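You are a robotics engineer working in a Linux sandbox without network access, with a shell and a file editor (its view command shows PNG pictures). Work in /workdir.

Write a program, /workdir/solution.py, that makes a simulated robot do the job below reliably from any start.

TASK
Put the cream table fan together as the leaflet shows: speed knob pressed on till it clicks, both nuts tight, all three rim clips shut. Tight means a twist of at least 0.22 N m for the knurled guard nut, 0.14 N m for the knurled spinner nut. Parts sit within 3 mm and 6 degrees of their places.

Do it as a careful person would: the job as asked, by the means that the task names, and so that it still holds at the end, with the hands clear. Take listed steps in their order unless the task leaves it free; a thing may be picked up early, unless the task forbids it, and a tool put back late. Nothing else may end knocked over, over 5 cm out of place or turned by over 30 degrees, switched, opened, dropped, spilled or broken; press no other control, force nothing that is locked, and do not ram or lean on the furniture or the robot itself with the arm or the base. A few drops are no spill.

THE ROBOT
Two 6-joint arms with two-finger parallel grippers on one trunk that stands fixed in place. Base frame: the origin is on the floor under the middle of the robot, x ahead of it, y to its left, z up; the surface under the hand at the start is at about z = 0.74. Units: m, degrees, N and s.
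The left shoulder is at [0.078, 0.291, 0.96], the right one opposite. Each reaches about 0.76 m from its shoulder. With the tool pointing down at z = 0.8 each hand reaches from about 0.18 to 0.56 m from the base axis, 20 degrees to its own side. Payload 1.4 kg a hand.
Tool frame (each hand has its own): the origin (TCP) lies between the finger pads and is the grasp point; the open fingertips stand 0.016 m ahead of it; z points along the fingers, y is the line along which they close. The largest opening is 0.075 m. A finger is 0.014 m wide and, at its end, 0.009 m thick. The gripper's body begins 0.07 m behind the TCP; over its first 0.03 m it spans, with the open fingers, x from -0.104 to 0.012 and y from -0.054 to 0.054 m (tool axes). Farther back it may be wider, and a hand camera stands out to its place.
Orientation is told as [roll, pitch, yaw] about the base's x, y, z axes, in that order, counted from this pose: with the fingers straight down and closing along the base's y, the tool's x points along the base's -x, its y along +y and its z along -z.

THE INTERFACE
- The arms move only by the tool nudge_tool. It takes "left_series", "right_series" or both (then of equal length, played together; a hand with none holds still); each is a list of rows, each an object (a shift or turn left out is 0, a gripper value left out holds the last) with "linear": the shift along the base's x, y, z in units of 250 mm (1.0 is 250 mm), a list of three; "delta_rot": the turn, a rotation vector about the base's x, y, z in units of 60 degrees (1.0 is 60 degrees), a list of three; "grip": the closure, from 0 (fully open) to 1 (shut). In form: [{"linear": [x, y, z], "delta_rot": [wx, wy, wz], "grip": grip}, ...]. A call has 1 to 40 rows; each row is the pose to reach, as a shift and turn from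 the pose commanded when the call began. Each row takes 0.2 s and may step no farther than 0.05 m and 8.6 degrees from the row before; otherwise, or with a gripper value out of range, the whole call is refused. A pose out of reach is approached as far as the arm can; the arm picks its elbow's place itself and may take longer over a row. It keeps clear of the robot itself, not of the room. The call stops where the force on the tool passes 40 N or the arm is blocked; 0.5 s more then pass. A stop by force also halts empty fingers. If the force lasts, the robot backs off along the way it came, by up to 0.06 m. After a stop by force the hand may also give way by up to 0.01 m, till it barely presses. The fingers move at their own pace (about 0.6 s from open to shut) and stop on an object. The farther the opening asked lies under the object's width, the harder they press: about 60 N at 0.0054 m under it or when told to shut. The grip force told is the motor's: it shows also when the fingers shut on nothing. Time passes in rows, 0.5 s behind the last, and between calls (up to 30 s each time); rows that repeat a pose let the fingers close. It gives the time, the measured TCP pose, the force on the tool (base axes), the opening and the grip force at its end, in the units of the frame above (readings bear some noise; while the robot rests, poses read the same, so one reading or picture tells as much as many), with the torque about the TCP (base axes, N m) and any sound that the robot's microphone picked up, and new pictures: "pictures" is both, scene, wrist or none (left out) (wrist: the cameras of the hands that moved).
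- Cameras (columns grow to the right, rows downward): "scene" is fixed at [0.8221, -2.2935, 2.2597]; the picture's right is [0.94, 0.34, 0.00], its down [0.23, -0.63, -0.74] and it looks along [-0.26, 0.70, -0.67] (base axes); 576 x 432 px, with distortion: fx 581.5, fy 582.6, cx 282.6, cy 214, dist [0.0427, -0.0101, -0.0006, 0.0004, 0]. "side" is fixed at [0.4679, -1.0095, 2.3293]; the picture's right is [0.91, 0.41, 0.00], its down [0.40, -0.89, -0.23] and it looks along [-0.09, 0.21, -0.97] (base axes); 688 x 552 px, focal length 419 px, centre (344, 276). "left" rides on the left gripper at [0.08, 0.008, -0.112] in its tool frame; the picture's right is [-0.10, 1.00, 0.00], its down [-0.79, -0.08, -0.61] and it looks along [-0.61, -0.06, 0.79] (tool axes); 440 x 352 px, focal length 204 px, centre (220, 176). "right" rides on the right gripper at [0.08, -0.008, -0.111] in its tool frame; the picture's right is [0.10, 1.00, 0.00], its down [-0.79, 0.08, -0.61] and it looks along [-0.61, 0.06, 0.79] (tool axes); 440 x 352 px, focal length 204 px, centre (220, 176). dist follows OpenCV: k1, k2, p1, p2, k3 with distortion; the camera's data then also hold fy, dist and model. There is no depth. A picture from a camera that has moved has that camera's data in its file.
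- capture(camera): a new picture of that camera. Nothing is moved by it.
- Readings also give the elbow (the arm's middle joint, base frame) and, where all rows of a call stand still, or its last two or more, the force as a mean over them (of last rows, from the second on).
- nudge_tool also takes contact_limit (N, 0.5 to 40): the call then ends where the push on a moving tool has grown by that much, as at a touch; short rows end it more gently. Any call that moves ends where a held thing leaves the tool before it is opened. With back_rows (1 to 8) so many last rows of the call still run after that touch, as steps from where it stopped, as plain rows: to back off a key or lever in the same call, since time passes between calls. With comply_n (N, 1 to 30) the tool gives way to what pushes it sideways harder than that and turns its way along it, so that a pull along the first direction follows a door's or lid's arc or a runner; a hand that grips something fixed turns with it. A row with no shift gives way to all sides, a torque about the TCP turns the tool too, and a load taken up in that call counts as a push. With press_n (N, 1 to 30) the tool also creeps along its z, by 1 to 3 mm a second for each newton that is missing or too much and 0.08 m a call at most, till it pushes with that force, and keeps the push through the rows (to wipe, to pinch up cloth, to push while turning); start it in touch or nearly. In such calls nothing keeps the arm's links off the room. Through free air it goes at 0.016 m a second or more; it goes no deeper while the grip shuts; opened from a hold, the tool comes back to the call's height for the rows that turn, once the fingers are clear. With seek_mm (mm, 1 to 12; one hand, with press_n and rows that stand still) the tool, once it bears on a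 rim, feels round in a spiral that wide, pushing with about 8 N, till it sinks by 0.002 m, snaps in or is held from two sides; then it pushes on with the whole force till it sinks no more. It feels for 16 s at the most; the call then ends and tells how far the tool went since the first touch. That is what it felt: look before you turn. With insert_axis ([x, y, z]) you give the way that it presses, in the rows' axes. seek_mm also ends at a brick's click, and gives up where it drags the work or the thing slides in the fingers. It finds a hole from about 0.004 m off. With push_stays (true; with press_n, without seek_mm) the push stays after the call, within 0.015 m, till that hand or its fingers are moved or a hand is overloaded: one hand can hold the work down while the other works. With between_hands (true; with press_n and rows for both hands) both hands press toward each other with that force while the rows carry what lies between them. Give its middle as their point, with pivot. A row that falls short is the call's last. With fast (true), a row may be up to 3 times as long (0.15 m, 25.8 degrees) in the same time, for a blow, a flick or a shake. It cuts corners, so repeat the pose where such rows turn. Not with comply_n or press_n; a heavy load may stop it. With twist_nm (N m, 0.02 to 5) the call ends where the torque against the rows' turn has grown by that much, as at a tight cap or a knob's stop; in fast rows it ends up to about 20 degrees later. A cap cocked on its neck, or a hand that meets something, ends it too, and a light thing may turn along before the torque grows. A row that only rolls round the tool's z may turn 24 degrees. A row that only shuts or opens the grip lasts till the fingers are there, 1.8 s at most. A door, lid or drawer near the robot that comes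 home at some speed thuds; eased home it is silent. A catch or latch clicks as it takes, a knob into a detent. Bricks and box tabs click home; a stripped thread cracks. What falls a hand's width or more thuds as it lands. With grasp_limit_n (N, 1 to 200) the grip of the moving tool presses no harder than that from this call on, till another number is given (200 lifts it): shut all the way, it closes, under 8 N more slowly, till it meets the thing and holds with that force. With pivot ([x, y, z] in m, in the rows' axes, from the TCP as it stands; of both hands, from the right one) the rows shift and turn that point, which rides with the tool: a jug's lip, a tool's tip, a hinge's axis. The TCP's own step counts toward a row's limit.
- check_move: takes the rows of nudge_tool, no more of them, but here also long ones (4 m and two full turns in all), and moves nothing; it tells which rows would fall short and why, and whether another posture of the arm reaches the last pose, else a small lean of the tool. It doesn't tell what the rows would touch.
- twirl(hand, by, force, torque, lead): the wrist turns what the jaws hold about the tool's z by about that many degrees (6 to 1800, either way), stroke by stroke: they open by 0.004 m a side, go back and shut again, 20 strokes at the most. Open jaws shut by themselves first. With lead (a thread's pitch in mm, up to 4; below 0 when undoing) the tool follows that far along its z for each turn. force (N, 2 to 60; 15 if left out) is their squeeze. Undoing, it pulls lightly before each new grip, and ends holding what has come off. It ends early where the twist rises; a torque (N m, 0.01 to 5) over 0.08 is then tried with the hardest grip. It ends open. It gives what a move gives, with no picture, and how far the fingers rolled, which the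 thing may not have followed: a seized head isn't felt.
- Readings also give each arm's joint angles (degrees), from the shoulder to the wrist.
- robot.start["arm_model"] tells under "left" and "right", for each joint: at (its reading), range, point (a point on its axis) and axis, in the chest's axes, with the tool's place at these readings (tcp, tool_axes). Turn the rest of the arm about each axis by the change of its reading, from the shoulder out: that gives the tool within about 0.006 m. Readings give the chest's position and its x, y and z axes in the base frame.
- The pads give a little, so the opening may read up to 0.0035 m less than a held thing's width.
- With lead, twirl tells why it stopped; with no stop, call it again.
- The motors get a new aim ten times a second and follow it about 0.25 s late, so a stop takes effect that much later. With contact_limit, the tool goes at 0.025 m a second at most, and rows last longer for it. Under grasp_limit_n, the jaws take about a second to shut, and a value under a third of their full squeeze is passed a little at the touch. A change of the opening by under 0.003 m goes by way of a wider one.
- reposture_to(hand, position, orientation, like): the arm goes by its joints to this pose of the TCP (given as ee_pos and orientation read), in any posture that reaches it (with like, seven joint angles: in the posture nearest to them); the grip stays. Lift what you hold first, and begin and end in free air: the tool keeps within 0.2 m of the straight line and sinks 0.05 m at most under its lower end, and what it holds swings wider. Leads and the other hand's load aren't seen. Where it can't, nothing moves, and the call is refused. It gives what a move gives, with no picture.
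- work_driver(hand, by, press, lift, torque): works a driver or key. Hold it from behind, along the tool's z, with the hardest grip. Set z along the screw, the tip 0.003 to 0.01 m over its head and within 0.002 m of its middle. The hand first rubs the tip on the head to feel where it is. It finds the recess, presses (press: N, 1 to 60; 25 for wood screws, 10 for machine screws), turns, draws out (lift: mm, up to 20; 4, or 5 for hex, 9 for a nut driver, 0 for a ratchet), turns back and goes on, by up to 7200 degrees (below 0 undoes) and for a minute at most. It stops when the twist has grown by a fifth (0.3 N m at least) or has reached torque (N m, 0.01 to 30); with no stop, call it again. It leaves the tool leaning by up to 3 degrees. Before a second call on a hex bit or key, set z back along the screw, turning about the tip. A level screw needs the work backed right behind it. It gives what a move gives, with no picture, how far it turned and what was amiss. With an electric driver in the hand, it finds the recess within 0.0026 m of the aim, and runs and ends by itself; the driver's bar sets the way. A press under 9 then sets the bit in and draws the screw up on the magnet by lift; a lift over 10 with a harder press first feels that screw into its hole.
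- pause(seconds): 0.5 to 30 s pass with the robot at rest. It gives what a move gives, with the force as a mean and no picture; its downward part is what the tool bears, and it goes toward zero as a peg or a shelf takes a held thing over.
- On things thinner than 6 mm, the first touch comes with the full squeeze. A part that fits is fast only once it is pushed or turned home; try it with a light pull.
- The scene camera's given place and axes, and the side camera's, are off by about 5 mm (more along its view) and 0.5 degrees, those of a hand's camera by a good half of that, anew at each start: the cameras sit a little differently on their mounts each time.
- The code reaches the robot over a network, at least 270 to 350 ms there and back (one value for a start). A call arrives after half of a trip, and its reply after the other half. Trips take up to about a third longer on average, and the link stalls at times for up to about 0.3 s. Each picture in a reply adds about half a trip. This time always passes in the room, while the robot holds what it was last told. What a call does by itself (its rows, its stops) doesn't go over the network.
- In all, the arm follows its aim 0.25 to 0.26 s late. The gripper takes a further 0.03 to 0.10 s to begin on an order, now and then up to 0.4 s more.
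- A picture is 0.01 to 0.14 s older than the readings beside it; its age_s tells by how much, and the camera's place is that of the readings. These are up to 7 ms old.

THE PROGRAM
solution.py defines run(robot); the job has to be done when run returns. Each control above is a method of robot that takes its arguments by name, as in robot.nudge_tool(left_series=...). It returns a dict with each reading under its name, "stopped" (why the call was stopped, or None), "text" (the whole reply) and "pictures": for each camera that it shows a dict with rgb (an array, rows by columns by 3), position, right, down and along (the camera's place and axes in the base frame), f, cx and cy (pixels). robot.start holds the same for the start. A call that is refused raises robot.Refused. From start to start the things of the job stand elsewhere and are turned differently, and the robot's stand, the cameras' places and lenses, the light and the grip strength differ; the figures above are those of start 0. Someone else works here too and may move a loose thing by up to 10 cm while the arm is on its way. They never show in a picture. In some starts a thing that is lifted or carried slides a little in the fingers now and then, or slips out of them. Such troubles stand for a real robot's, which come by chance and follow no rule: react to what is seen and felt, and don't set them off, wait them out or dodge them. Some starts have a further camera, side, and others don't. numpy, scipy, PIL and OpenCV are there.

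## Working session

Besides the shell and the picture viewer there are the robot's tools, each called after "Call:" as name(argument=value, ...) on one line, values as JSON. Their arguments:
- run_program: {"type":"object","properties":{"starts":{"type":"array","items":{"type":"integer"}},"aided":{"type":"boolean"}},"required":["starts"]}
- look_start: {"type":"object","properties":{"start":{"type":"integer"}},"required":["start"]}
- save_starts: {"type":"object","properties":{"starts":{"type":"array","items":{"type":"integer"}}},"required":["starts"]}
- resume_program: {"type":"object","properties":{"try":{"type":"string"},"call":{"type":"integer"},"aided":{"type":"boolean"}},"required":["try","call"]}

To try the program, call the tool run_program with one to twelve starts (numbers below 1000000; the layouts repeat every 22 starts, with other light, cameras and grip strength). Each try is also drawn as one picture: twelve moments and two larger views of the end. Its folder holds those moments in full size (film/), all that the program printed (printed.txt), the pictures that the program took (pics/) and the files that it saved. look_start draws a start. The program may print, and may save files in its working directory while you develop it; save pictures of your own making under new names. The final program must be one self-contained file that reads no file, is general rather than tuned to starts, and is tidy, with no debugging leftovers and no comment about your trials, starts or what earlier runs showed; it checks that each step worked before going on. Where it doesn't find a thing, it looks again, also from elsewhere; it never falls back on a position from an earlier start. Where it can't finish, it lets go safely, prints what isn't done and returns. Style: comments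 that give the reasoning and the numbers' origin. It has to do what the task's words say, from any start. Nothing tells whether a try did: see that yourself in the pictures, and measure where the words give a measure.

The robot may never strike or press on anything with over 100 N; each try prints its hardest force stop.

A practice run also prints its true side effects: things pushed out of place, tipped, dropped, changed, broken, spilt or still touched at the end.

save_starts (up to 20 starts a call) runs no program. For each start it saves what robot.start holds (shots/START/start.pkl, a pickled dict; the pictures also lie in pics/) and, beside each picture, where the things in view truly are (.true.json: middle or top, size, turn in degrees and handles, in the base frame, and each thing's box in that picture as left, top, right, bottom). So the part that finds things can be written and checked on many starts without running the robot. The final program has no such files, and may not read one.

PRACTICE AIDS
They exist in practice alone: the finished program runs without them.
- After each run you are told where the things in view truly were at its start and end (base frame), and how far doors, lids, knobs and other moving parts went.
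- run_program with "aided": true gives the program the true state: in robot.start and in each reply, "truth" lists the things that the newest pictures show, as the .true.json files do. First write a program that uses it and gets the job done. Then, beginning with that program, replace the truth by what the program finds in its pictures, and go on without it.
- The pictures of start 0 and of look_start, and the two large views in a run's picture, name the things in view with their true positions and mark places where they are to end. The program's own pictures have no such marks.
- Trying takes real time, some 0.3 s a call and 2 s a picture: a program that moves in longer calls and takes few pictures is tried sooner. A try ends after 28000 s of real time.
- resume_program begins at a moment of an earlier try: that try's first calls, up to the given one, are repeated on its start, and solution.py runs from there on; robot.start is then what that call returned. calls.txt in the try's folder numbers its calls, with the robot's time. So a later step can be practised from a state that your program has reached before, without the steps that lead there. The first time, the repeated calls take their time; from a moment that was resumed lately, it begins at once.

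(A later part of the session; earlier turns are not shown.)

```bash
cd /workdir; cat src/h_carry.py
```

```text
# ---------------------------------------------------------------- grasping and carrying

TURNS = np.arange(0, 360, 10.0)     # ways round a part from which a hand may come
LEANS = np.arange(0, 56, 5.0)
TIPS = np.tile(FINGER_POINTS[:, 2], 2) > -0.02


def fingertip(lean):
    """The point of the fingertips' end that a leaning hand brings onto a part's axis: near the lower corner."""
    ahead = 0.004 * np.clip(np.asarray(lean, float) / 20, -1, 1)
    return np.stack([ahead, 0 * ahead, 0 * ahead + 0.016], -1)


def pinch(azimuth, lean, low):
    """Tool poses that hold an upright cylinder, with the fingertips' lowest corner `low` over its foot.

    The fingers close along a level line, so the lean does not matter to the part."""
    azimuth, lean = np.broadcast_arrays(np.asarray(azimuth, float), np.asarray(lean, float))
    R, tip = tool(azimuth, lean), fingertip(lean)
    height = low + (0.007 - np.abs(tip[..., 0])) * np.abs(np.sin(np.radians(lean)))
    return height[..., None] * UP - apply(R, tip), R


def rim_grasps():
    """Tool poses on the rear guard's rim. Its wall slopes by 33 degrees, and so must the pads."""
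    side, lean, way = np.meshgrid([90.0, -90.0], np.arange(-10, 31, 5.0), TURNS, indexing="ij")
    slope = about([0, 1, 0], 33.0)
    R = slope @ tool(side, lean)
    p = [0.0868, 0, 0.033] - 0.012 * slope[:, 2] - apply(R, fingertip(lean))
    return apply(spin(way), p).reshape(-1, len(TURNS), 3), (spin(way) @ R).reshape(-1, len(TURNS), 3, 3), np.abs(lean).reshape(-1, len(TURNS))


class Hold:
    """The ways to hold a part: rows of like grasps, each from all ways round, in the part's frame."""

    def __init__(self, width, low=None, allowed=None):
        self.width = width
        self.opening = min(OPEN, width + 0.024)
        if low is None:
            self.p, self.R, lean = rim_grasps()
        else:
            way, lean = np.meshgrid(TURNS, LEANS)
            self.p, self.R = pinch(way, lean, low)
        self.cost = 0.003 * lean        # the more upright the hand, the better
        self.shunned = {hand: np.zeros(lean.shape) for hand in HANDS}   # what the grasps lose by failures
        self.allowed = np.ones(len(TURNS), bool) if allowed is None else allowed

    def fills(self, opening):
        """Whether the fingers' opening is that of the part; the pads give by up to 3.5 mm."""
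        return -0.0042 < opening - self.width < 0.004

    def shun(self, plan):
        """Make a grasp that has failed, and those like it, less likely to be chosen again."""
        rows, ways = np.indices(self.cost.shape)
        apart = np.hypot((rows - plan.row) / 2, wrap(ways - plan.way, len(TURNS)) / 3)
        self.shunned[plan.arm.name] += 0.25 * np.exp(-apart ** 2 / 2)

    def pose(self, row, way):
        return self.p[row, way], self.R[row, way]


class Plan:
    """A carry: the arm, its grasp, the degrees by which the part's goal is turned, and a mark for its ease."""

    GOOD = 1.25     # with 10 degrees left to every joint's limit and 9 mm of room, at both ends

    def __init__(self, mark=0.0, arm=None, row=0, way=0, turned=0.0):
        self.mark, self.arm, self.row, self.way, self.turned = mark, arm, row, way, turned


class Drag:
    """A slide of the propeller: marks for its end and for the whole, the arm and its tool's axes, the
    blade that is pushed on, the hub's way, and the parts that have to make room first."""

    def __init__(self, mark, gain, arm, blade, hubs, in_the_way):
        self.mark, self.gain, self.arm, self.R = mark, gain, arm, None
        self.blade, self.hubs, self.in_the_way = blade, hubs, in_the_way


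def best_of(plans):
    return max([Plan()] + list(plans), key=lambda plan: plan.mark)


def ablest(ends):
    """The arm that has the most ease at a goal."""
    return max(ends, key=lambda arm: ends[arm].clip(0).sum())


def lowest_tip(R):
    """From the TCP to the lowest point of the shut fingertips, for any stack of tool axes."""
    tips = FINGER_POINTS[FINGER_POINTS[:, 2] > 0.01]
    tips = np.r_[tips, tips * [1, -1, 1]] @ inverse(R)
    weight = np.exp(-(tips[..., 2:] - tips[..., 2:].min(-2, keepdims=True)) / 0.001)
    return (tips * weight).sum(-2) / weight.sum(-2)


HOVER = 0.04                                    # over a grasp: clear of all but the tallest part
BLADE_SPOT = np.array([0.056, 0.0, 0.011])      # the middle of a blade's upper face


class Carrier(Finder):
    """Finds grasps, picks parts up and sets them down."""

    def __init__(self, robot):
        super().__init__(robot)
        # A finger beside the propeller's hub stands in a gap between blades; the other one then
        # stands over the low half of a blade, which leaves the hub's upper 12 mm to hold.
        by_blades = np.isin((TURNS + 90) % 60, (40, 50))
        self.holds = {self.knob: Hold(0.0266, 0.003), self.nut: Hold(0.0442, 0.003), self.spinner: Hold(0.0302, 0.003),
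                      self.propeller: Hold(0.0396, 0.014, by_blades), self.front: Hold(0.0494, 0.045),
                      self.rear: Hold(0.006)}
        self.taken_from = None      # the pose from which the part in hand was picked up
        self.last_pick = None       # the hold and the plan of the last pick

    def play(self, arm, p, R, width=None, **options):
        reply = super().play(arm, p, R, width, **options)
        part = self.held(arm)
        if part and ("left the tool" in (reply["stopped"] or "") or not self.holds[part].fills(arm.width)):
            part.holder, part.strayed = None, True
            part.pose = np.r_[part.p[:2], TABLE], spin(part.yaw)
            raise Trouble(f"the {part.name} has slipped out of the fingers")
        return reply

    def hand_for(self, part, pose):
        """The tool pose that has a held part at a pose."""
        R = pose[1] @ part.in_hand[1].T
        return pose[0] - apply(R, part.in_hand[0]), R

    # ------------------------------------------------------------ choosing

    def ease(self, arm, poses, lift, width, but):
        """How easily a hand comes down on poses from a height: 1 is ample, under 0 it does not work."""
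        q, above = arm.solve(*poses), arm.solve(*raised(poses, lift))
        ease = (np.minimum(arm.margin(q), arm.margin(above)) - 5) / 20
        fine = ease > 0
        if fine.any():
            obstacles = self.obstacles(arm, but)
            del obstacles[2]        # the other arm will have made room
            centres, radii = arm_balls(arm, q[fine], width)
            centres[:, :FINGER_COUNT][:, TIPS, 2] += 0.012      # the fingertips are meant to come near the ground
            room = np.minimum(clearance(obstacles, centres, radii), clearance(obstacles, *arm_balls(arm, above[fine], width)))
            ease[fine] = np.minimum(ease[fine], (room - 0.006) / 0.012)
        return np.minimum(ease, 1)

    def ease_at(self, arm, part, pose, lift=HOVER):
        """The ease of each of a part's grasps, were the part at a pose."""
        hold = self.holds[part]
        return self.ease(arm, compose(pose, (hold.p, hold.R)), lift, hold.opening, [part])

    def pairing(self, arm, part, at_start, at_end, period):
        """The best grasp for both ends of a carry. The goal may be turned by any multiple of the period."""
        hold = self.holds[part]
        shifts = np.arange(0, len(TURNS), int((period or 10) / 10))
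        at_end = np.array([np.roll(at_end, -shift, 1) for shift in shifts])
        least = np.minimum(at_start, at_end)
        marks = 1 + least + 0.1 * (at_start + at_end) - hold.cost - hold.shunned[arm.name]
        marks = np.where((least > 0) & hold.allowed, np.maximum(marks, 0.01), 0)
        shift, row, way = np.unravel_index(marks.argmax(), marks.shape)
        return Plan(marks.max(), arm, row, way, TURNS[shifts[shift]])

    def plan(self, part, pose, ends, period):
        """The best carry from a pose; ends has each arm's ease at the goal."""
        return best_of(self.pairing(arm, part, self.ease_at(arm, part, pose), at_end, period)
                       for arm, at_end in ends.items() if at_end.max() > 0)

    def space(self, part, spots, but=()):
        """How much room a part would have round it at places on the bench."""
        # A small part needs room for the fingers that will fetch it.
        others = [lambda points, t=t: t.distance(points) - 0.015 * (t.radius < 0.03)
                  for t in self.things if t is not part and t not in but]
        others += [lambda points: self.clutter.query(points)[0]] * bool(self.clutter)
        room = np.min([distance(spots + height * UP) for distance in others for height in (0.01, 0.03)], 0) - part.radius
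        return np.where(inside(self.area, spots[:, :2], 0.01 - 0.6 * part.radius), room, -1.0)

    # ------------------------------------------------------------ doing

    def pick(self, part, plan):
        arm, hold = plan.arm, self.holds[part]
        grasp = lambda height: raised(compose(part.pose, hold.pose(plan.row, plan.way)), height)
        self.last_pick = hold, plan
        self.send(arm, grasp(HOVER), hold.opening)
        self.confirm(part, [self.look(arm)])
        self.line(arm, *grasp(0.008), step=0.008)
        self.confirm(part, [self.look(arm)], 0.002)
        if self.settle(arm, *grasp(0), within=0.0012) > 0.004:
            part.strayed = True
            raise Trouble(f"the fingers do not get round the {part.name}")
        self.grip(arm, 0)
        if not hold.fills(arm.width):
            part.strayed = True
            raise Trouble(f"the fingers did not get hold of the {part.name}")
        # A part that is on the shaft has to come straight off it.
        on_shaft = norm((part.p - self.fan.p)[:2]) < 0.03
        above = grasp(max(TABLE + SHAFT_TOP + 0.01 - part.p[2], 0.015) if on_shaft else HOVER)
        if part.p[2] < TABLE + 0.005:
            self.taken_from = part.pose
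        part.holder, part.on_fan, part.in_hand = arm, None, relative(arm.pose(), part.pose)
        if part is not self.rear:
            part.in_hand[0][1] = 0      # the fingers have centred it
        part.as_gripped = part.in_hand
        self.line(arm, *above, step=0.005 if on_shaft else 0.015)
        self.track_load(arm, [self.look(arm)])

    def let_go(self, arm, width):
        """Open the fingers with the arm gone slack, so that it does not spring."""
        part = self.held(arm)
        self.lean_on(arm)
        if part:
            part.holder = None
        self.grip(arm, width)

    def draw_back(self, arm):
        """Draw the open fingers back along themselves, and a little up."""
        p, R = arm.pose()
        for back in (0.03 * R[:, 2] - 0.012 * UP, 0.03 * R[:, 2], -0.02 * UP):
            if arm.margin(arm.solve(p - back, R)) > 2:
                return self.line(arm, p - back, step=0.015)

    def set_down(self, arm, goal):
        part = self.held(arm)
        self.travel(arm, self.hand_for(part, raised(goal, HOVER)))
        self.line(arm, *self.hand_for(part, raised(goal, 0.005)), step=0.012)
        self.line(arm, *self.hand_for(part, raised(goal, -0.001)), lead=self.lag(arm), step=0.003)
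        self.let_go(arm, self.holds[part].opening)
        self.place(part, (np.r_[part.p[:2], TABLE], spin(part.yaw)))
        self.draw_back(arm)

    def plan_relay(self, part, worth, reach, but=()):
        """A carry to a spot of the bench to which `worth` gives a better mark, and that goal; or None.

        reach: the arm that will most likely take the part on from there; but: things that do not count."""
        spots = np.transpose(grid(np.arange(0.2, 0.8, 0.02), np.arange(-0.4, 0.4, 0.02), [TABLE]))
        space = self.space(part, spots, but)
        spots, space = spots[space > 0.012], space[space > 0.012]
        # A hand has the most freedom about half a metre from its shoulder.
        order = np.abs(norm((spots - reach.shoulder)[:, :2]) - 0.5) - np.minimum(space, 0.06) + 0.1 * norm(spots - part.p)
        starts = {arm: self.ease_at(arm, part, part.pose) for arm in self.arms}
        best, goal, tried = Plan(worth(part.pose) + 0.2), None, 0
        for spot in spots[np.argsort(order)]:
            first = best_of(self.pairing(arm, part, at_start, self.ease_at(arm, part, (spot, part.pose[1])), None)
                            for arm, at_start in starts.items() if at_start.max() > 0)
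            if first.mark:
                pose, tried = (spot, part.pose[1] @ spin(first.turned)), tried + 1
                second = worth(pose)
                first.mark = min(first.mark + 0.3, second) + 0.01 * second
                if first.mark > best.mark:
                    best, goal = first, pose
            if best.mark > Plan.GOOD + 0.3 or tried > (25 if goal else 80):
                break
        return goal and (best, goal)

    def relay(self, part, worth, reach):
        """Put a part on a spot of the bench to which `worth` gives a better mark; returns whether there was one."""
        found = self.plan_relay(part, worth, reach)
        if found:
            self.pick(part, found[0])
            self.set_down(found[0].arm, found[1])
        return bool(found)

    def supposing(self, thing, pose, question):
        """Answer a question as if a thing were at another pose."""
        real, thing.pose = thing.pose, pose
        answer = question()
        thing.pose = real
        return answer

    # ------------------------------------------------------------ with the shut fingertips

    def touches(self, arm, part, point, R=None):
        """Tool axes with which the fingertips might bear on a point of a part, and their ease; the upright are liked."""
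        if R is None:
            R = tool(*grid(self.facing(arm, point) + np.arange(-70, 71, 10.0), np.arange(10, 66, 5.0), np.arange(-90, 91, 45.0)))
        return R, self.ease(arm, (point - lowest_tip(R), R), 0.025, 0, [part]) * (0.8 - 0.2 * R[:, 2, 2])

    def touch(self, arm, R, part, spot, depth, check):
        """Set the shut fingertips on a spot of a part, and go on by a depth. check: tests a picture on the way."""
        tip = lowest_tip(R)
        self.send(arm, (part.at(spot) - tip + 0.025 * UP, R), 0.0)
        check([self.look(arm)])
        self.line(arm, part.at(spot) - tip + 0.012 * UP, R, step=0.005)
        self.settle(arm, part.at(spot) - tip + 0.005 * UP, R, within=0.0015)
        self.line(arm, part.at(spot) - tip - depth * UP, R, lead=self.lag(arm, push=1.0), step=0.003)

    def plan_drag(self, worth):
        """How to slide the propeller, by a fingertip on a blade, to where `worth` gives it a better mark; or None."""
        part = self.propeller
        worth_at = lru_cache(None)(lambda x, y: worth(np.array([0.02 * x, 0.02 * y, TABLE])))
        nuts = [nut for nut in (self.nut, self.spinner) if not nut.on_fan]
        least = min(0.008, self.space(part, part.p[None], nuts)[0] - 0.002)
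        holds = {}
        for blade in (0.0, 120.0, 240.0):
            for arm in self.arms:
                R, ease = self.touches(arm, part, part.at(spin(blade) @ BLADE_SPOT))
                if ease.max() > 0:
                    holds[blade, arm] = R[ease > 0], ease[ease > 0]
        drags = []
        for way, distance in zip(*grid(np.arange(0, 360, 15.0), np.arange(0.03, 0.22, 0.02))):
            hubs = part.p + np.linspace(0, distance, 9)[:, None] * heading(way)
            if holds and self.space(part, hubs, nuts).min() > least:
                mark = worth_at(*np.round(hubs[-1, :2] / 0.02).astype(int))
                in_the_way = [nut for nut in nuts if self.in_swath(nut, nut.p, hubs)]
                for blade, arm in holds:
                    # The blade rises by 15 degrees anticlockwise, and the push tips it outward by 11.
                    # Down a slope of 17 degrees the fingertip slides off.
                    askew = np.radians(way - part.yaw - blade)
                    downhill = 11 * np.cos(askew) - 15 * np.sin(askew)
                    cost = distance + 0.3 * len(in_the_way) + 0.04 * max(downhill - 5, 0)
                    drags.append(Drag(mark, mark - cost, arm, blade, hubs, in_the_way))
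        best, best_total = None, -np.inf
        for drag in sorted(drags, key=lambda drag: -drag.gain)[:120]:
            if drag.gain + 0.6 > best_total and drag.mark > worth_at(*np.round(part.p[:2] / 0.02).astype(int)) + 0.05:
                R, ease = holds[drag.blade, drag.arm]
                tips = drag.hubs[[4, 8]] + part.pose[1] @ spin(drag.blade) @ BLADE_SPOT
                ease = np.min([ease] + [self.touches(drag.arm, part, tip, R)[1] for tip in tips], 0)
                if ease.max() > 0 and drag.gain + 0.6 * ease.max() > best_total:
                    best, best_total, drag.R = drag, drag.gain + 0.6 * ease.max(), R[ease.argmax()]
        return best

    def in_swath(self, part, spot, hubs):
        return norm((hubs - spot)[:, :2]).min() < self.propeller.radius + part.radius + 0.012

    def drag(self, drag):
        """Slide the propeller over the bench, and find where it has got to.

        Its friction on the bench acts right under the fingertip, so it does not turn."""
        part, arm = self.propeller, drag.arm
        # The propeller tips till the blade rests on the bench, which takes the fingertip down by 7 mm.
        self.touch(arm, drag.R, part, spin(drag.blade) @ BLADE_SPOT, 0.007, lambda views: self.confirm(part, views))
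        self.lean_on(arm, 4.0)
        start, R = arm.pose()
        self.line(arm, start + (drag.hubs[-1] - part.p) * [1, 1, 0], R, push=4.0, step=0.008)
        self.lean_on(arm)
        part.pose, part.strayed = (part.p + (arm.pose()[0] - start) * [1, 1, 0], part.pose[1]), True
        self.line(arm, arm.pose()[0] + 0.032 * UP, R, step=0.008)
        if not self.refit(part, [self.look(arm)], [0.006, 0.006, 0.001, 0, 0, 4], FAR):
            self.find_again(part)
```

```bash
cd /workdir; cat src/i_build.py
```

```text
# ---------------------------------------------------------------- putting the fan together

# Where each part's foot belongs, in the fan's frame.
KNOB_SEAT, REAR_SEAT, NUT_SEAT = STEM + 0.001 * UP, FACE * UP, 0.1507 * UP
PROPELLER_SEAT, SPINNER_SEAT, FRONT_SEAT = 0.169 * UP, 0.1945 * UP, 0.181 * UP
PROPELLER_CLEAR = SHAFT_TOP - PROPELLER_SEAT[2] + 0.016
FRONT_CLEAR = SPINNER_SEAT[2] + 0.019 - FRONT_SEAT[2] + 0.012     # over the spinner nut
# A clip is pushed by this point inside the shut fingertips, on an arc of this radius about its hinge.
KNUCKLE, ARC = np.array([0.0, 0.0, 0.010]), 0.0185


class Fitter(Carrier):
    """The leaflet's steps. Each may be run again after a failure, from wherever its part then is."""

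    hanging = NO_LEAD   # the lag of the hand that last came down through free air with a part

    def seat_ease(self, part, seat, lift):
        """Each arm's ease at a seat. Leaning by over 40 degrees, a hand neither sees nor holds its part well."""
        cost = self.holds[part].cost
        return {arm: self.ease_at(arm, part, (self.fan.at(seat), self.fan.pose[1]), lift) - 24 * np.maximum(cost - 0.12, 0)
                for arm in self.arms}

    def both_views(self, arm, watched):
        return [self.look(arm)] + ([self.look(self.other(arm))] if watched else [])

    def offset(self, part, seat):
        """How far a part is beside and above its seat."""
        off = relative(self.fan.pose, part.pose)[0] - seat
        return norm(off[:2]), off[2]

    def over(self, part, seat, height):
        """The tool pose that has the held part so high over its seat, which is a pose in the fan's frame."""
        return self.hand_for(part, raised(compose(self.fan.pose, seat), height))

    def bring(self, arm, seat, clear, gap):
        """Carry the held part over its seat at a clear height, and let it hang `gap` over the seat, true to the
        fan as both hands' cameras see the two. Returns whether the other hand found a place to watch from."""
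        part = self.held(arm)
        self.travel(arm, self.over(part, seat, clear))
        target = self.fan.at(seat[0]) + gap * UP
        own = unit((target - self.camera(arm, *arm.pose())[0]) * [1, 1, 0])
        # Seen from the side, and 35 degrees from above, which also shows what is inside the guard.
        watched = self.watch(self.other(arm), target, lambda sight: -np.abs(sight @ own) - np.abs(sight[:, 2] + 0.57),
                             through=[part, self.fan, self.rear])
        self.track_both(arm, watched)
        self.settle(arm, *self.over(part, seat, clear), within=0.0025)
        self.line(arm, *self.over(part, seat, gap), lead=self.lag(arm), step=0.006)
        self.align(arm, seat, gap, watched)
        return watched

    def track_both(self, arm, watched):
        views = self.both_views(arm, watched)
        self.track_fan(views)
        self.track_load(arm, views)

    def align(self, arm, seat, height, watched):
        """Look and correct till the held part hangs plumb over its seat."""
        part = self.held(arm)
        for _ in range(4):
            self.track_both(arm, watched)
            beside, above = self.offset(part, seat[0])
            askew = np.degrees(norm(rotvec(part.pose[1] @ (self.fan.pose[1] @ seat[1]).T)))
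            off = max(beside, askew / 1500, abs(above - height) / 5)
            if off > 0.0006:
                self.settle(arm, *self.over(part, seat, height))
            if off < 0.0015:
                break
        self.hanging = self.lag(arm)

    def pushing(self, push):
        """The lead with which a part that is let down bears on its seat with so many N."""
        return self.hanging[0] - push / STIFFNESS * UP, self.hanging[1]

    def lower(self, arm, seat, entry):
        """Let the held part down on its seat, which it meets at the height `entry`; returns how high it stays.

        From here on the fan guides the part, and correcting would only shove the fan."""
        part = self.held(arm)
        above = lambda: self.offset(part, seat[0])[1]
        if entry > 0.008:
            self.line(arm, *self.over(part, seat, entry - 0.006), lead=self.hanging, step=0.002)
            if above() > entry - 0.002:
                self.feel_in(arm, self.over(part, seat, entry - 0.006), self.hanging)
            if above() > entry - 0.002:
                return above()
        self.line(arm, *self.over(part, seat, 0), lead=self.pushing(1.5), step=0.003)
        if part is self.rear and above() > 0.002:     # it may stand on the pins
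            rocked = [self.over(part, (seat[0], seat[1] @ spin(angle)), 0) for angle in 3 * np.sin(np.linspace(0, 4 * np.pi, 25))]
            self.trace(arm, *map(np.array, zip(*rocked)), lead=self.pushing(2.0), step=0.003)
        return above()

    def feel_in(self, arm, pose, lead):
        """Circle a part that bears on a rim. The joints' friction swallows the first 3 mm of the circles."""
        share = np.linspace(0, 1, 40)
        radius = 0.0055 * np.minimum(np.minimum(4 * share, 0.5 + 0.6 * share), 8 * (1 - share))
        self.trace(arm, pose[0] + radius[:, None] * heading(900 * share), np.array([pose[1]] * 40), lead=lead, step=0.003)

    def lift_off(self, arm, place, height):
        """Raise the held part from its place, with pulls too light to lift the fan; returns whether it came."""
        part = self.held(arm)
        seat = place, spin(part.yaw - self.fan.yaw)
        while self.offset(part, place)[1] < height - 0.003:
            before = self.offset(part, place)[1]
            self.line(arm, *self.over(part, seat, before + 0.013), lead=self.hanging, step=0.004)
            if self.offset(part, place)[1] < before + 0.003:
                return False
        return True

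    def leave(self, arm, width=None):
        """Let go of a part on the fan."""
        part = self.held(arm)
        self.let_go(arm, width or self.holds[part].opening)
        part.on_fan = relative(self.fan.pose, part.pose)

    def seated(self, part, seat, views, proud=0.0):
        """Whether pictures show a part on its seat, or at most `proud` over it: well within 3 mm and 6 degrees."""
        self.track_fan(views)
        if not self.refit(part, views, [0.001, 0.001, 0.002, 2, 2, 3], FAR[2:]):
            return False
        beside, above = self.offset(part, seat)
        return beside < 0.0025 and above < proud + 0.0022 and part.tilt < 4

    def put_on(self, part, place, period, clear, entry, proud=0.0):
        """Fetch a part and lower it on its place, which it meets at the height `entry`. It may stay `proud` over it."""
        plan = self.fetch(part, self.seat_ease(part, place, clear), period)
        arm, seat = plan.arm, (place, spin(plan.turned))
        watched = self.bring(arm, seat, clear, entry + 0.004)
        for _ in range(3):
            if self.lower(arm, seat, entry) < proud + 0.003:
                break
            if not self.lift_off(arm, place, entry + 0.004):
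                self.line(arm, *self.over(part, seat, 0), lead=self.pushing(3.0), step=0.003)
                break
            self.settle(arm, *self.over(part, seat, entry + 0.004), within=0.001)
            self.align(arm, seat, entry + 0.004, watched)
        else:
            raise Trouble(f"the {part.name} does not go on")
        self.leave(arm)
        self.draw_back(arm)
        if not self.seated(part, place, self.both_views(arm, watched), proud):
            raise Trouble(f"the {part.name} does not sit on its place")

    # ------------------------------------------------------------ knob

    def fit_knob(self):
        """Hang the knob on its stem, then press it home with the fingertips: held, it would be tilted and jam."""
        knob, top = self.knob, self.knob.height * UP
        if not (knob.on_fan and self.offset(knob, KNOB_SEAT)[1] < 0.006):
            self.sounds = ""
            self.put_on(knob, KNOB_SEAT, None, 0.03, STEM_TOP - KNOB_SEAT[2], 0.003)
        ways = []
        for arm in self.arms:
            R, ease = self.touches(arm, knob, knob.at(top))
            R, ease = R[ease > 0], ease[ease > 0]
            # The less the wrist has to be strained, the surer is the push's direction.
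            strain = norm(arm.strain(arm.solve(knob.at(top) - lowest_tip(R), R)))
            ways += [(mark, arm, axes) for mark, axes in zip(np.minimum(ease, 0.6) - 40 * strain, R)]
        if not ways:
            raise Trouble("no hand reaches the speed knob")
        _, arm, R = max(ways, key=lambda way: way[0])
        clicked = lambda: "snap" in self.sounds or "click" in self.sounds
        if not clicked():
            self.touch(arm, R, knob, top, 0.001, self.track_fan)
            for push in (5, 10, 15, 20, 25, 30):
                if clicked() or self.lean_on(arm, push)["stopped"]:
                    break
            self.lean_on(arm)
            self.line(arm, arm.pose()[0] + 0.025 * UP, R, step=0.008)
            self.seated(knob, KNOB_SEAT, [self.look(arm)])
        if not clicked():
            raise Trouble("the speed knob does not click")

    # ------------------------------------------------------------ rear guard and propeller

    def fit_rear_guard(self):
        if not self.rear.on_fan:
            self.look_ahead()
        self.put_on(self.rear, REAR_SEAT, 180, SHAFT_TOP - FACE + 0.015, BOSS_TOP - FACE)

    def later(self, question):
        """Answer a question about the time when the rear guard will be on the fan."""
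        return self.supposing(self.rear, (self.fan.at(REAR_SEAT), self.fan.pose[1]), question)

    def ends(self, part):
        """Each arm's ease in bringing a nut or the front guard to the fan."""
        if part is self.front:
            return self.later(lambda: self.seat_ease(part, FRONT_SEAT, FRONT_CLEAR))
        return self.later(lambda: self.stroke_ease(part, NUT_SEAT if part is self.nut else SPINNER_SEAT)[1])

    def shift(self, part, taken=lambda spot: False):
        """Move a part whose turn is still to come to where it is better to be had, and off the spots that are taken."""
        ends = self.ends(part)
        worth = lambda pose: -1.0 if taken(pose[0]) else self.later(lambda: self.plan(part, pose, ends, part.period).mark)
        return self.relay(part, worth, ablest(ends))

    def make_room(self, part, worth, reach):
        """Move a later part off a spot where this one can be handed on; returns whether that was possible."""
        for other in (self.spinner, self.front):
            if other is not part and not other.on_fan:
                found = self.supposing(other, raised(other.pose, -1.0), lambda: self.plan_relay(part, worth, reach))
                if found and self.shift(other, lambda spot: norm(spot - found[1][0]) < part.span + other.span + 0.02):
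                    return True
        return False

    def fetch(self, part, ends, period):
        """Pick a part up with a grasp that also works at its goal, first bringing it nearer if need be."""
        worth = lambda pose: self.plan(part, pose, ends, period).mark
        for _ in range(4):
            mark = worth(part.pose)
            if mark >= Plan.GOOD or not (self.relay(part, worth, ablest(ends)) or not mark and self.make_room(part, worth, ablest(ends))):
                break
        plan = self.plan(part, part.pose, ends, period)
        if not plan.mark:
            raise Trouble(f"no hand can carry the {part.name} to the fan")
        self.pick(part, plan)
        return plan

    def propeller_marks(self):
        """A mark for where the propeller lies, and a function that gives such a mark for any spot.

        It is that of the carry to the fan; where a hand can at least pick it up and hand it on, it is up to 0.9."""
        part = self.propeller
        ends = self.later(lambda: self.seat_ease(part, PROPELLER_SEAT, PROPELLER_CLEAR))

        def worth(spot, turns=(-1, 0, 1)):      # a drag may turn it a little
            starts = {arm: self.later(lambda: self.ease_at(arm, part, (spot, part.pose[1]))) for arm in self.arms}
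            mark = min(best_of(self.pairing(arm, part, np.roll(at_start, turned, 1), ends[arm], None)
                               for arm, at_start in starts.items()).mark for turned in turns)
            mark = max(mark, 0.9 * max((ease * self.holds[part].allowed).max() for ease in starts.values()))
            # Of spots that are out of reach, the nearer are better.
            return mark or -4 * max(min(norm((spot - arm.shoulder)[:2]) for arm in self.arms) - 0.6, 0)

        return worth(part.p, [0]), worth

    def draw_propeller_near(self):
        """The propeller mostly lies too far away to be gripped by its hub; a blade is nearer."""
        for _ in range(6):
            mark, worth = self.propeller_marks()
            drag = mark < Plan.GOOD and self.plan_drag(worth)
            if not drag or drag.mark < mark + 0.05:
                return
            if not drag.in_the_way:
                self.drag(drag)
            elif not self.shift(drag.in_the_way[0], lambda spot: self.in_swath(drag.in_the_way[0], spot, drag.hubs)):
                return

    def look_ahead(self):
        """The mounted rear guard overhangs the bench: first move the parts to which it would bar the way."""
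        for nut in (self.nut, self.spinner):
            if self.later(lambda: max(self.ease_at(arm, nut, nut.pose).max() for arm in self.arms)) < 0.3:
                self.shift(nut)
        mark, worth = self.propeller_marks()
        if mark < 0.5:
            drag = self.later(lambda: self.plan_drag(worth))
            if not drag or drag.mark < 0.5:
                self.draw_propeller_near()

    def fit_propeller(self):
        if self.propeller.p[2] < TABLE + 0.005:
            self.draw_propeller_near()
        self.put_on(self.propeller, PROPELLER_SEAT, None, PROPELLER_CLEAR, SHAFT_TOP - PROPELLER_SEAT[2])

    # ------------------------------------------------------------ nuts

    def fit_guard_nut(self):
        self.screw_on(self.nut, NUT_SEAT, BOSS_TOP, 0.22)

    def fit_spinner(self):
        self.screw_on(self.spinner, SPINNER_SEAT, SHAFT_TOP, 0.14)

    def stroke_ease(self, nut, place):
        """The longest stroke (degrees) that a hand makes with ease, and each arm's ease for grasps that begin it."""
        above, down = self.seat_ease(nut, place, SHAFT_TOP - place[2] + 0.012), self.seat_ease(nut, place, 0.012)
        for stroke in (100, 80, 60, 40):
            ends = {arm: np.min([above[arm]] + [np.roll(down[arm], k, 1) for k in range(stroke // 10 + 1)], 0) for arm in self.arms}
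            if max(ease.max() for ease in ends.values()) > 0.4:
                break
        return stroke, ends

    def swing(self, arm, degrees, **options):
        """Turn the hand clockwise about the fan's shaft, which is how both threads tighten."""
        p, R = arm.pose()
        turns = spin(np.linspace(0, -degrees, 30)[1:])
        return self.trace(arm, self.fan.p + turns @ (p - self.fan.p), turns @ R, **options)

    def start_nut(self, arm, seat, top, stroke, clear):
        """Set the held nut on its thread and turn it till a light pull shows that the thread has taken it."""
        nut, entry = self.held(arm), top - seat[0][2]
        for _ in range(4):
            self.bring(arm, seat, clear, entry + 0.004)
            self.line(arm, *self.over(nut, seat, entry - 0.004), lead=self.pushing(1.0), step=0.002)
            self.park(self.other(arm))
            self.swing(arm, stroke, lead=(-0.003 * UP, np.eye(3)), swing=5, twist_nm=0.1)
            if not self.lift_off(arm, seat[0], clear):
                return self.lean_on(arm)
        raise Trouble(f"the thread does not take the {nut.name}")

    def regrip(self, arm, nut, row, azimuth, force, lead):
        """Swing the open hand back round a nut on the fan, and grip it there.

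        The joints' friction is the same at each stroke: returns the lead that will make up for it next time."""
        centre = np.r_[self.fan.p[:2], nut.p[2]], np.eye(3)
        now = bearing(arm.pose()[1][:, 1]) - 90
        p, R = compose(centre, pinch(np.linspace(azimuth - wrap(azimuth - now), azimuth, 30)[1:], LEANS[row], 0.0035))
        self.trace(arm, p, R, lead=lead)
        lead = self.lag(arm)
        if norm(arm.pose()[0] - p[-1]) > 0.0018:
            self.settle(arm, p[-1], R[-1], within=0.0015)
        self.grip(arm, 0, force)
        if not self.holds[nut].fills(arm.width):
            raise Trouble(f"the fingers did not get hold of the {nut.name}")
        return lead

    def measure_nut(self, arm, nut, place):
        """How high over its seat the hand's camera shows a nut on its thread."""
        views = [self.look(arm)]
        self.track_fan(views)
        self.place(nut, (np.r_[self.fan.p[:2], nut.p[2]], np.eye(3)))
        if not self.refit(nut, views, [0.0005, 0.0005, 0.002, 2, 2, 0]):
            nut.strayed, nut.on_fan = True, None
            raise Trouble(f"the {nut.name} is not on its thread")
        return self.offset(nut, place)[1]

    def screw_on(self, nut, place, top, tight):
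        """Run a nut down its thread in strokes, and tighten it to well over `tight` (N m)."""
        clear, opening = SHAFT_TOP - place[2] + 0.012, self.holds[nut].width + 0.012
        stroke, ends = self.stroke_ease(nut, place)
        if nut.on_fan:
            plan = best_of(self.pairing(arm, nut, ease, ease, 360) for arm, ease in ends.items())
            if not plan.mark:
                raise Trouble(f"no hand can turn the {nut.name}")
            arm, azimuth = plan.arm, self.fan.yaw + TURNS[plan.way]
            grasp = compose((np.r_[self.fan.p[:2], nut.p[2]], np.eye(3)), pinch(azimuth, LEANS[plan.row], 0.0035))
            self.send(arm, raised(grasp, clear - 0.01), opening)
            self.track_fan([self.look(arm)])
            self.line(arm, *grasp, step=0.01)
        else:
            plan = self.fetch(nut, ends, None)
            arm, azimuth = plan.arm, self.fan.yaw + TURNS[plan.way] + plan.turned
            self.start_nut(arm, (place, spin(plan.turned)), top, stroke, clear)
            self.leave(arm, opening)
        # Both threads have a pitch of 1.25 mm, so 10 mm of them take 8 turns.
        snug, lead, above = False, NO_LEAD, 0.0
        for count in range(int(11 * 360 / stroke)):
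            if snug or count % 4 == 0:
                above = self.measure_nut(arm, nut, place)
            if snug and above < 0.0015:
                self.regrip(arm, nut, plan.row, azimuth, 50, lead)
                # Pushing down keeps the fan from turning along. Slow rows keep the stop from coming late.
                self.lean_on(arm, 4.0)
                reply = self.swing(arm, min(stroke, 50), push=4.0, swing=1.5, twist_nm=1.6 * tight)
                self.let_go(arm, opening)
                if "torque" in (reply["stopped"] or ""):
                    self.measure_nut(arm, nut, place)
                    return self.draw_back(arm)
            else:
                lead = self.regrip(arm, nut, plan.row, azimuth, 20, lead)
                reply = self.swing(arm, stroke, lead=(-0.0005 * UP, np.eye(3)), swing=7 if above > 0.003 else 5, twist_nm=0.075)
                snug = "torque" in (reply["stopped"] or "")
                self.grip(arm, opening)
                self.place(nut, raised(nut.pose, -0.00125 * stroke / 360 * (not snug)))
        raise Trouble(f"the {nut.name} does not get tight")

    # ------------------------------------------------------------ front guard and clips

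    def fit_front_guard(self):
        self.put_on(self.front, FRONT_SEAT, 120, FRONT_CLEAR, 0.006)

    def clip_views(self, clips):
        """Pictures of clips, from above and as far as can be from outside: the propeller is then not behind them."""
        views = []
        for arm in self.arms:
            self.park(self.other(arm))
            for clip in clips:
                outward = self.front.pose[1] @ heading(clip)
                if self.watch(arm, self.front.at(spin(clip) @ HINGE), lambda sight: -2 * np.abs(sight[:, 2] + 0.75) - sight @ outward,
                              through=[self.front, self.rear]):
                    views.append(self.look(arm))
        if not (views and self.refit(self.front, views, [0.003, 0.003, 0.001, 1, 1, 0], FAR[2:])):
            raise Trouble("the front guard is not to be seen on the fan")
        self.track_clips(views, 66 if len(clips) > 1 else 15)
        # The guard sits on the rear one, so the fan is wherever the guard is; its base tells how it is turned.
        seen = self.front.pose
        guess = seen[0] - FRONT_SEAT, self.fan.pose[1]
        found = fit(self.fan.shape, views, guess, [0.001, 0.001, 0.001, 0, 0, 3], FAR[2:], self.covers(self.fan))
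        self.place(self.fan, found.pose if found.support > SURE else guess)
        self.place(self.front, seen)
        return views

    def is_shut(self, clip, views):
        marks = tab_marks(views, self.front.pose, [clip], CLIP_ANGLES, self.blue_covers())[0]
        return marks[1:].max() <= max(marks[0], 0)

    def turn_front(self, degrees):
        """Turn the front guard on the rim, by its cap."""
        guard, hold = self.front, self.holds[self.front]
        ends = self.seat_ease(guard, FRONT_SEAT, 0.025)
        plan = best_of(self.pairing(arm, guard, np.roll(ease, 1, 1), np.minimum(ease, np.roll(ease, 2, 1)), 360) for arm, ease in ends.items())
        if not plan.mark:
            raise Trouble("no hand can turn the front guard")
        arm = plan.arm
        grasp = lambda height: raised(compose((guard.p, self.fan.pose[1]), hold.pose(plan.row, plan.way - 1)), height)
        self.send(arm, grasp(0.025), hold.opening)
        self.line(arm, *grasp(0.005), step=0.01)
        self.settle(arm, *grasp(0), within=0.001)
        self.grip(arm, 0, 20)
        self.swing(arm, -degrees, lead=self.lag(arm), swing=2)
        self.let_go(arm, hold.opening)
        self.place(guard, (guard.p, guard.pose[1] @ spin(degrees)))
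        self.draw_back(arm)

    def square_front(self):
        """See that the front guard has a clip at the fan's back, as in the leaflet; returns the last pictures."""
        for _ in range(4):
            views = self.clip_views(CLIP_TURNS)
            askew = wrap(self.front.yaw - self.fan.yaw, 120)
            if abs(askew) < 2.5:
                return views
            self.turn_front(-askew)
        raise Trouble("the front guard stays turned off its place")

    def on_arc(self, clip, R, angle, radius=ARC):
        """Where the TCP is when the fingertips stand at an angle from straight below a clip's hinge."""
        local = HINGE + radius * about([0, -1, 0], np.asarray(angle, float)) @ -UP
        return self.front.at(local @ spin(clip).T) - apply(R, KNUCKLE)

    def pusher(self, arm, clip):
        """The tool axes with which a hand best pushes a clip shut, and a mark for them."""
        azimuth, lean, roll = grid(self.facing(arm, self.front.p) + np.arange(-120, 121, 10.0), np.arange(0, 91, 10.0), np.arange(-90, 91, 45.0))
        R = tool(azimuth, lean, roll)
        dome = self.front.bodies[:-len(CLIP_TURNS)]
        obstacles = self.obstacles(arm, [self.front]) + [lambda points: self.front.distance(points, dome)]
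        del obstacles[2]        # the other arm will have made room
        margin, room = np.full(len(R), 99.0), np.full(len(R), 1.0)
        for angle, radius in ((150, 0.045), (150, ARC), (90, ARC), (30, ARC), (60, 0.04)):
            q = arm.solve(self.on_arc(clip, R, angle, radius), R)
            margin = np.minimum(margin, arm.margin(q))
            good = (margin > 5) & (room > 0.001)
            centres, radii = arm_balls(arm, q[good], 0)
            behind = np.r_[np.tile(FINGER_POINTS[:, 2], 2) < 0.004, np.ones(len(radii) - FINGER_COUNT, bool)]
            room[good] = np.minimum(room[good], clearance(obstacles, centres[:, behind], radii[behind]))
        inward = unit(-self.front.pose[1] @ heading(clip) - UP)
        marks = 2 + R[:, :, 2] @ inward + 60 * np.minimum(room, 0.012) + np.minimum(margin, 20) / 40 - 0.001 * np.abs(roll)
        marks *= (margin > 5) & (room > 0.001)
        return marks.max(), arm, R[marks.argmax()]

    def push_clip(self, clip, last):
        """Swing a clip down with the shut fingertips, to the angle `last`. It takes 1 to 2 N."""
        mark, arm, R = max((self.pusher(arm, clip) for arm in self.arms), key=lambda way: way[0])
        if not mark:
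            raise Trouble("no hand reaches one of the clips")
        self.send(arm, (self.on_arc(clip, R, 150, 0.045), R), 0.0)
        self.line(arm, self.on_arc(clip, R, 150, 0.025), R, step=0.01)
        self.settle(arm, self.on_arc(clip, R, 150), R, within=0.001)
        lead = self.lag(arm)
        for angles in np.array_split(np.linspace(150, last, 25)[1:], 4):
            self.trace(arm, self.on_arc(clip, R, angles), np.array([R] * len(angles)), lead=lead, step=0.003)
        self.line(arm, self.on_arc(clip, R, 60, 0.04), R, step=0.01)

    def shut_clips(self):
        for last in (25, 20, 15, 15):
            views = self.square_front()
            open_clips = [clip for clip in CLIP_TURNS if not self.is_shut(clip, views)]
            if not open_clips:
                return
            for k, clip in enumerate(open_clips):
                if k:   # a push may have turned the guard
                    self.clip_views([clip])
                self.push_clip(clip, last)
        raise Trouble("a clip stays open")

    # ------------------------------------------------------------ failures

    def clear_hands(self):
        """Put back what a hand still holds, or leave it on the fan if it is fast there, and park both."""
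        for arm in self.arms:
            part = self.held(arm)
            if part and norm((part.p - self.fan.at(STEM if part is self.knob else UP))[:2]) < 0.01:
                place = relative(self.fan.pose, part.pose)[0]
                if not self.lift_off(arm, place, (STEM_TOP + 0.01 if part is self.knob else 0.225) - place[2]):
                    self.leave(arm)
                    self.draw_back(arm)
        for arm in sorted(self.arms, key=lambda arm: self.held(arm) is not None):
            if self.held(arm):
                self.set_down(arm, self.taken_from)
            elif 0.002 < arm.width and arm.gripping:
                self.let_go(arm, min(OPEN, arm.width + 0.02))
                self.draw_back(arm)
            self.park(arm)

    def persist(self, step, tries=5):
        """Do a step; after a failure clear the hands, find what has strayed, and do it again."""
        for attempt in range(tries):
            try:
                if attempt:
                    self.clear_hands()
                for thing in self.things:
                    if thing.strayed:
                        self.find_again(thing)
                return step()
            except Trouble as why:
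                print(f"{step.__name__}: {why}")
                trouble = why
                if self.last_pick:
                    self.last_pick[0].shun(self.last_pick[1])
        raise trouble


def run(robot):
    fitter = Fitter(robot)
    steps = [("the speed knob", fitter.fit_knob), ("the rear guard", fitter.fit_rear_guard),
             ("the guard nut", fitter.fit_guard_nut), ("the propeller", fitter.fit_propeller),
             ("the spinner nut", fitter.fit_spinner), ("the front guard", fitter.fit_front_guard),
             ("the rim clips", fitter.shut_clips)]
    try:
        fitter.take_stock()
        while steps:
            fitter.persist(steps[0][1])
            steps.pop(0)
        print("The fan is put together.")
    except Trouble as why:
        print(f"Giving up: {why}. Not done: {', '.join(name for name, _ in steps)}.")
    for _ in range(3):
        try:
            return fitter.clear_hands()
        except Trouble as why:
            print(f"Clearing the hands: {why}")
```

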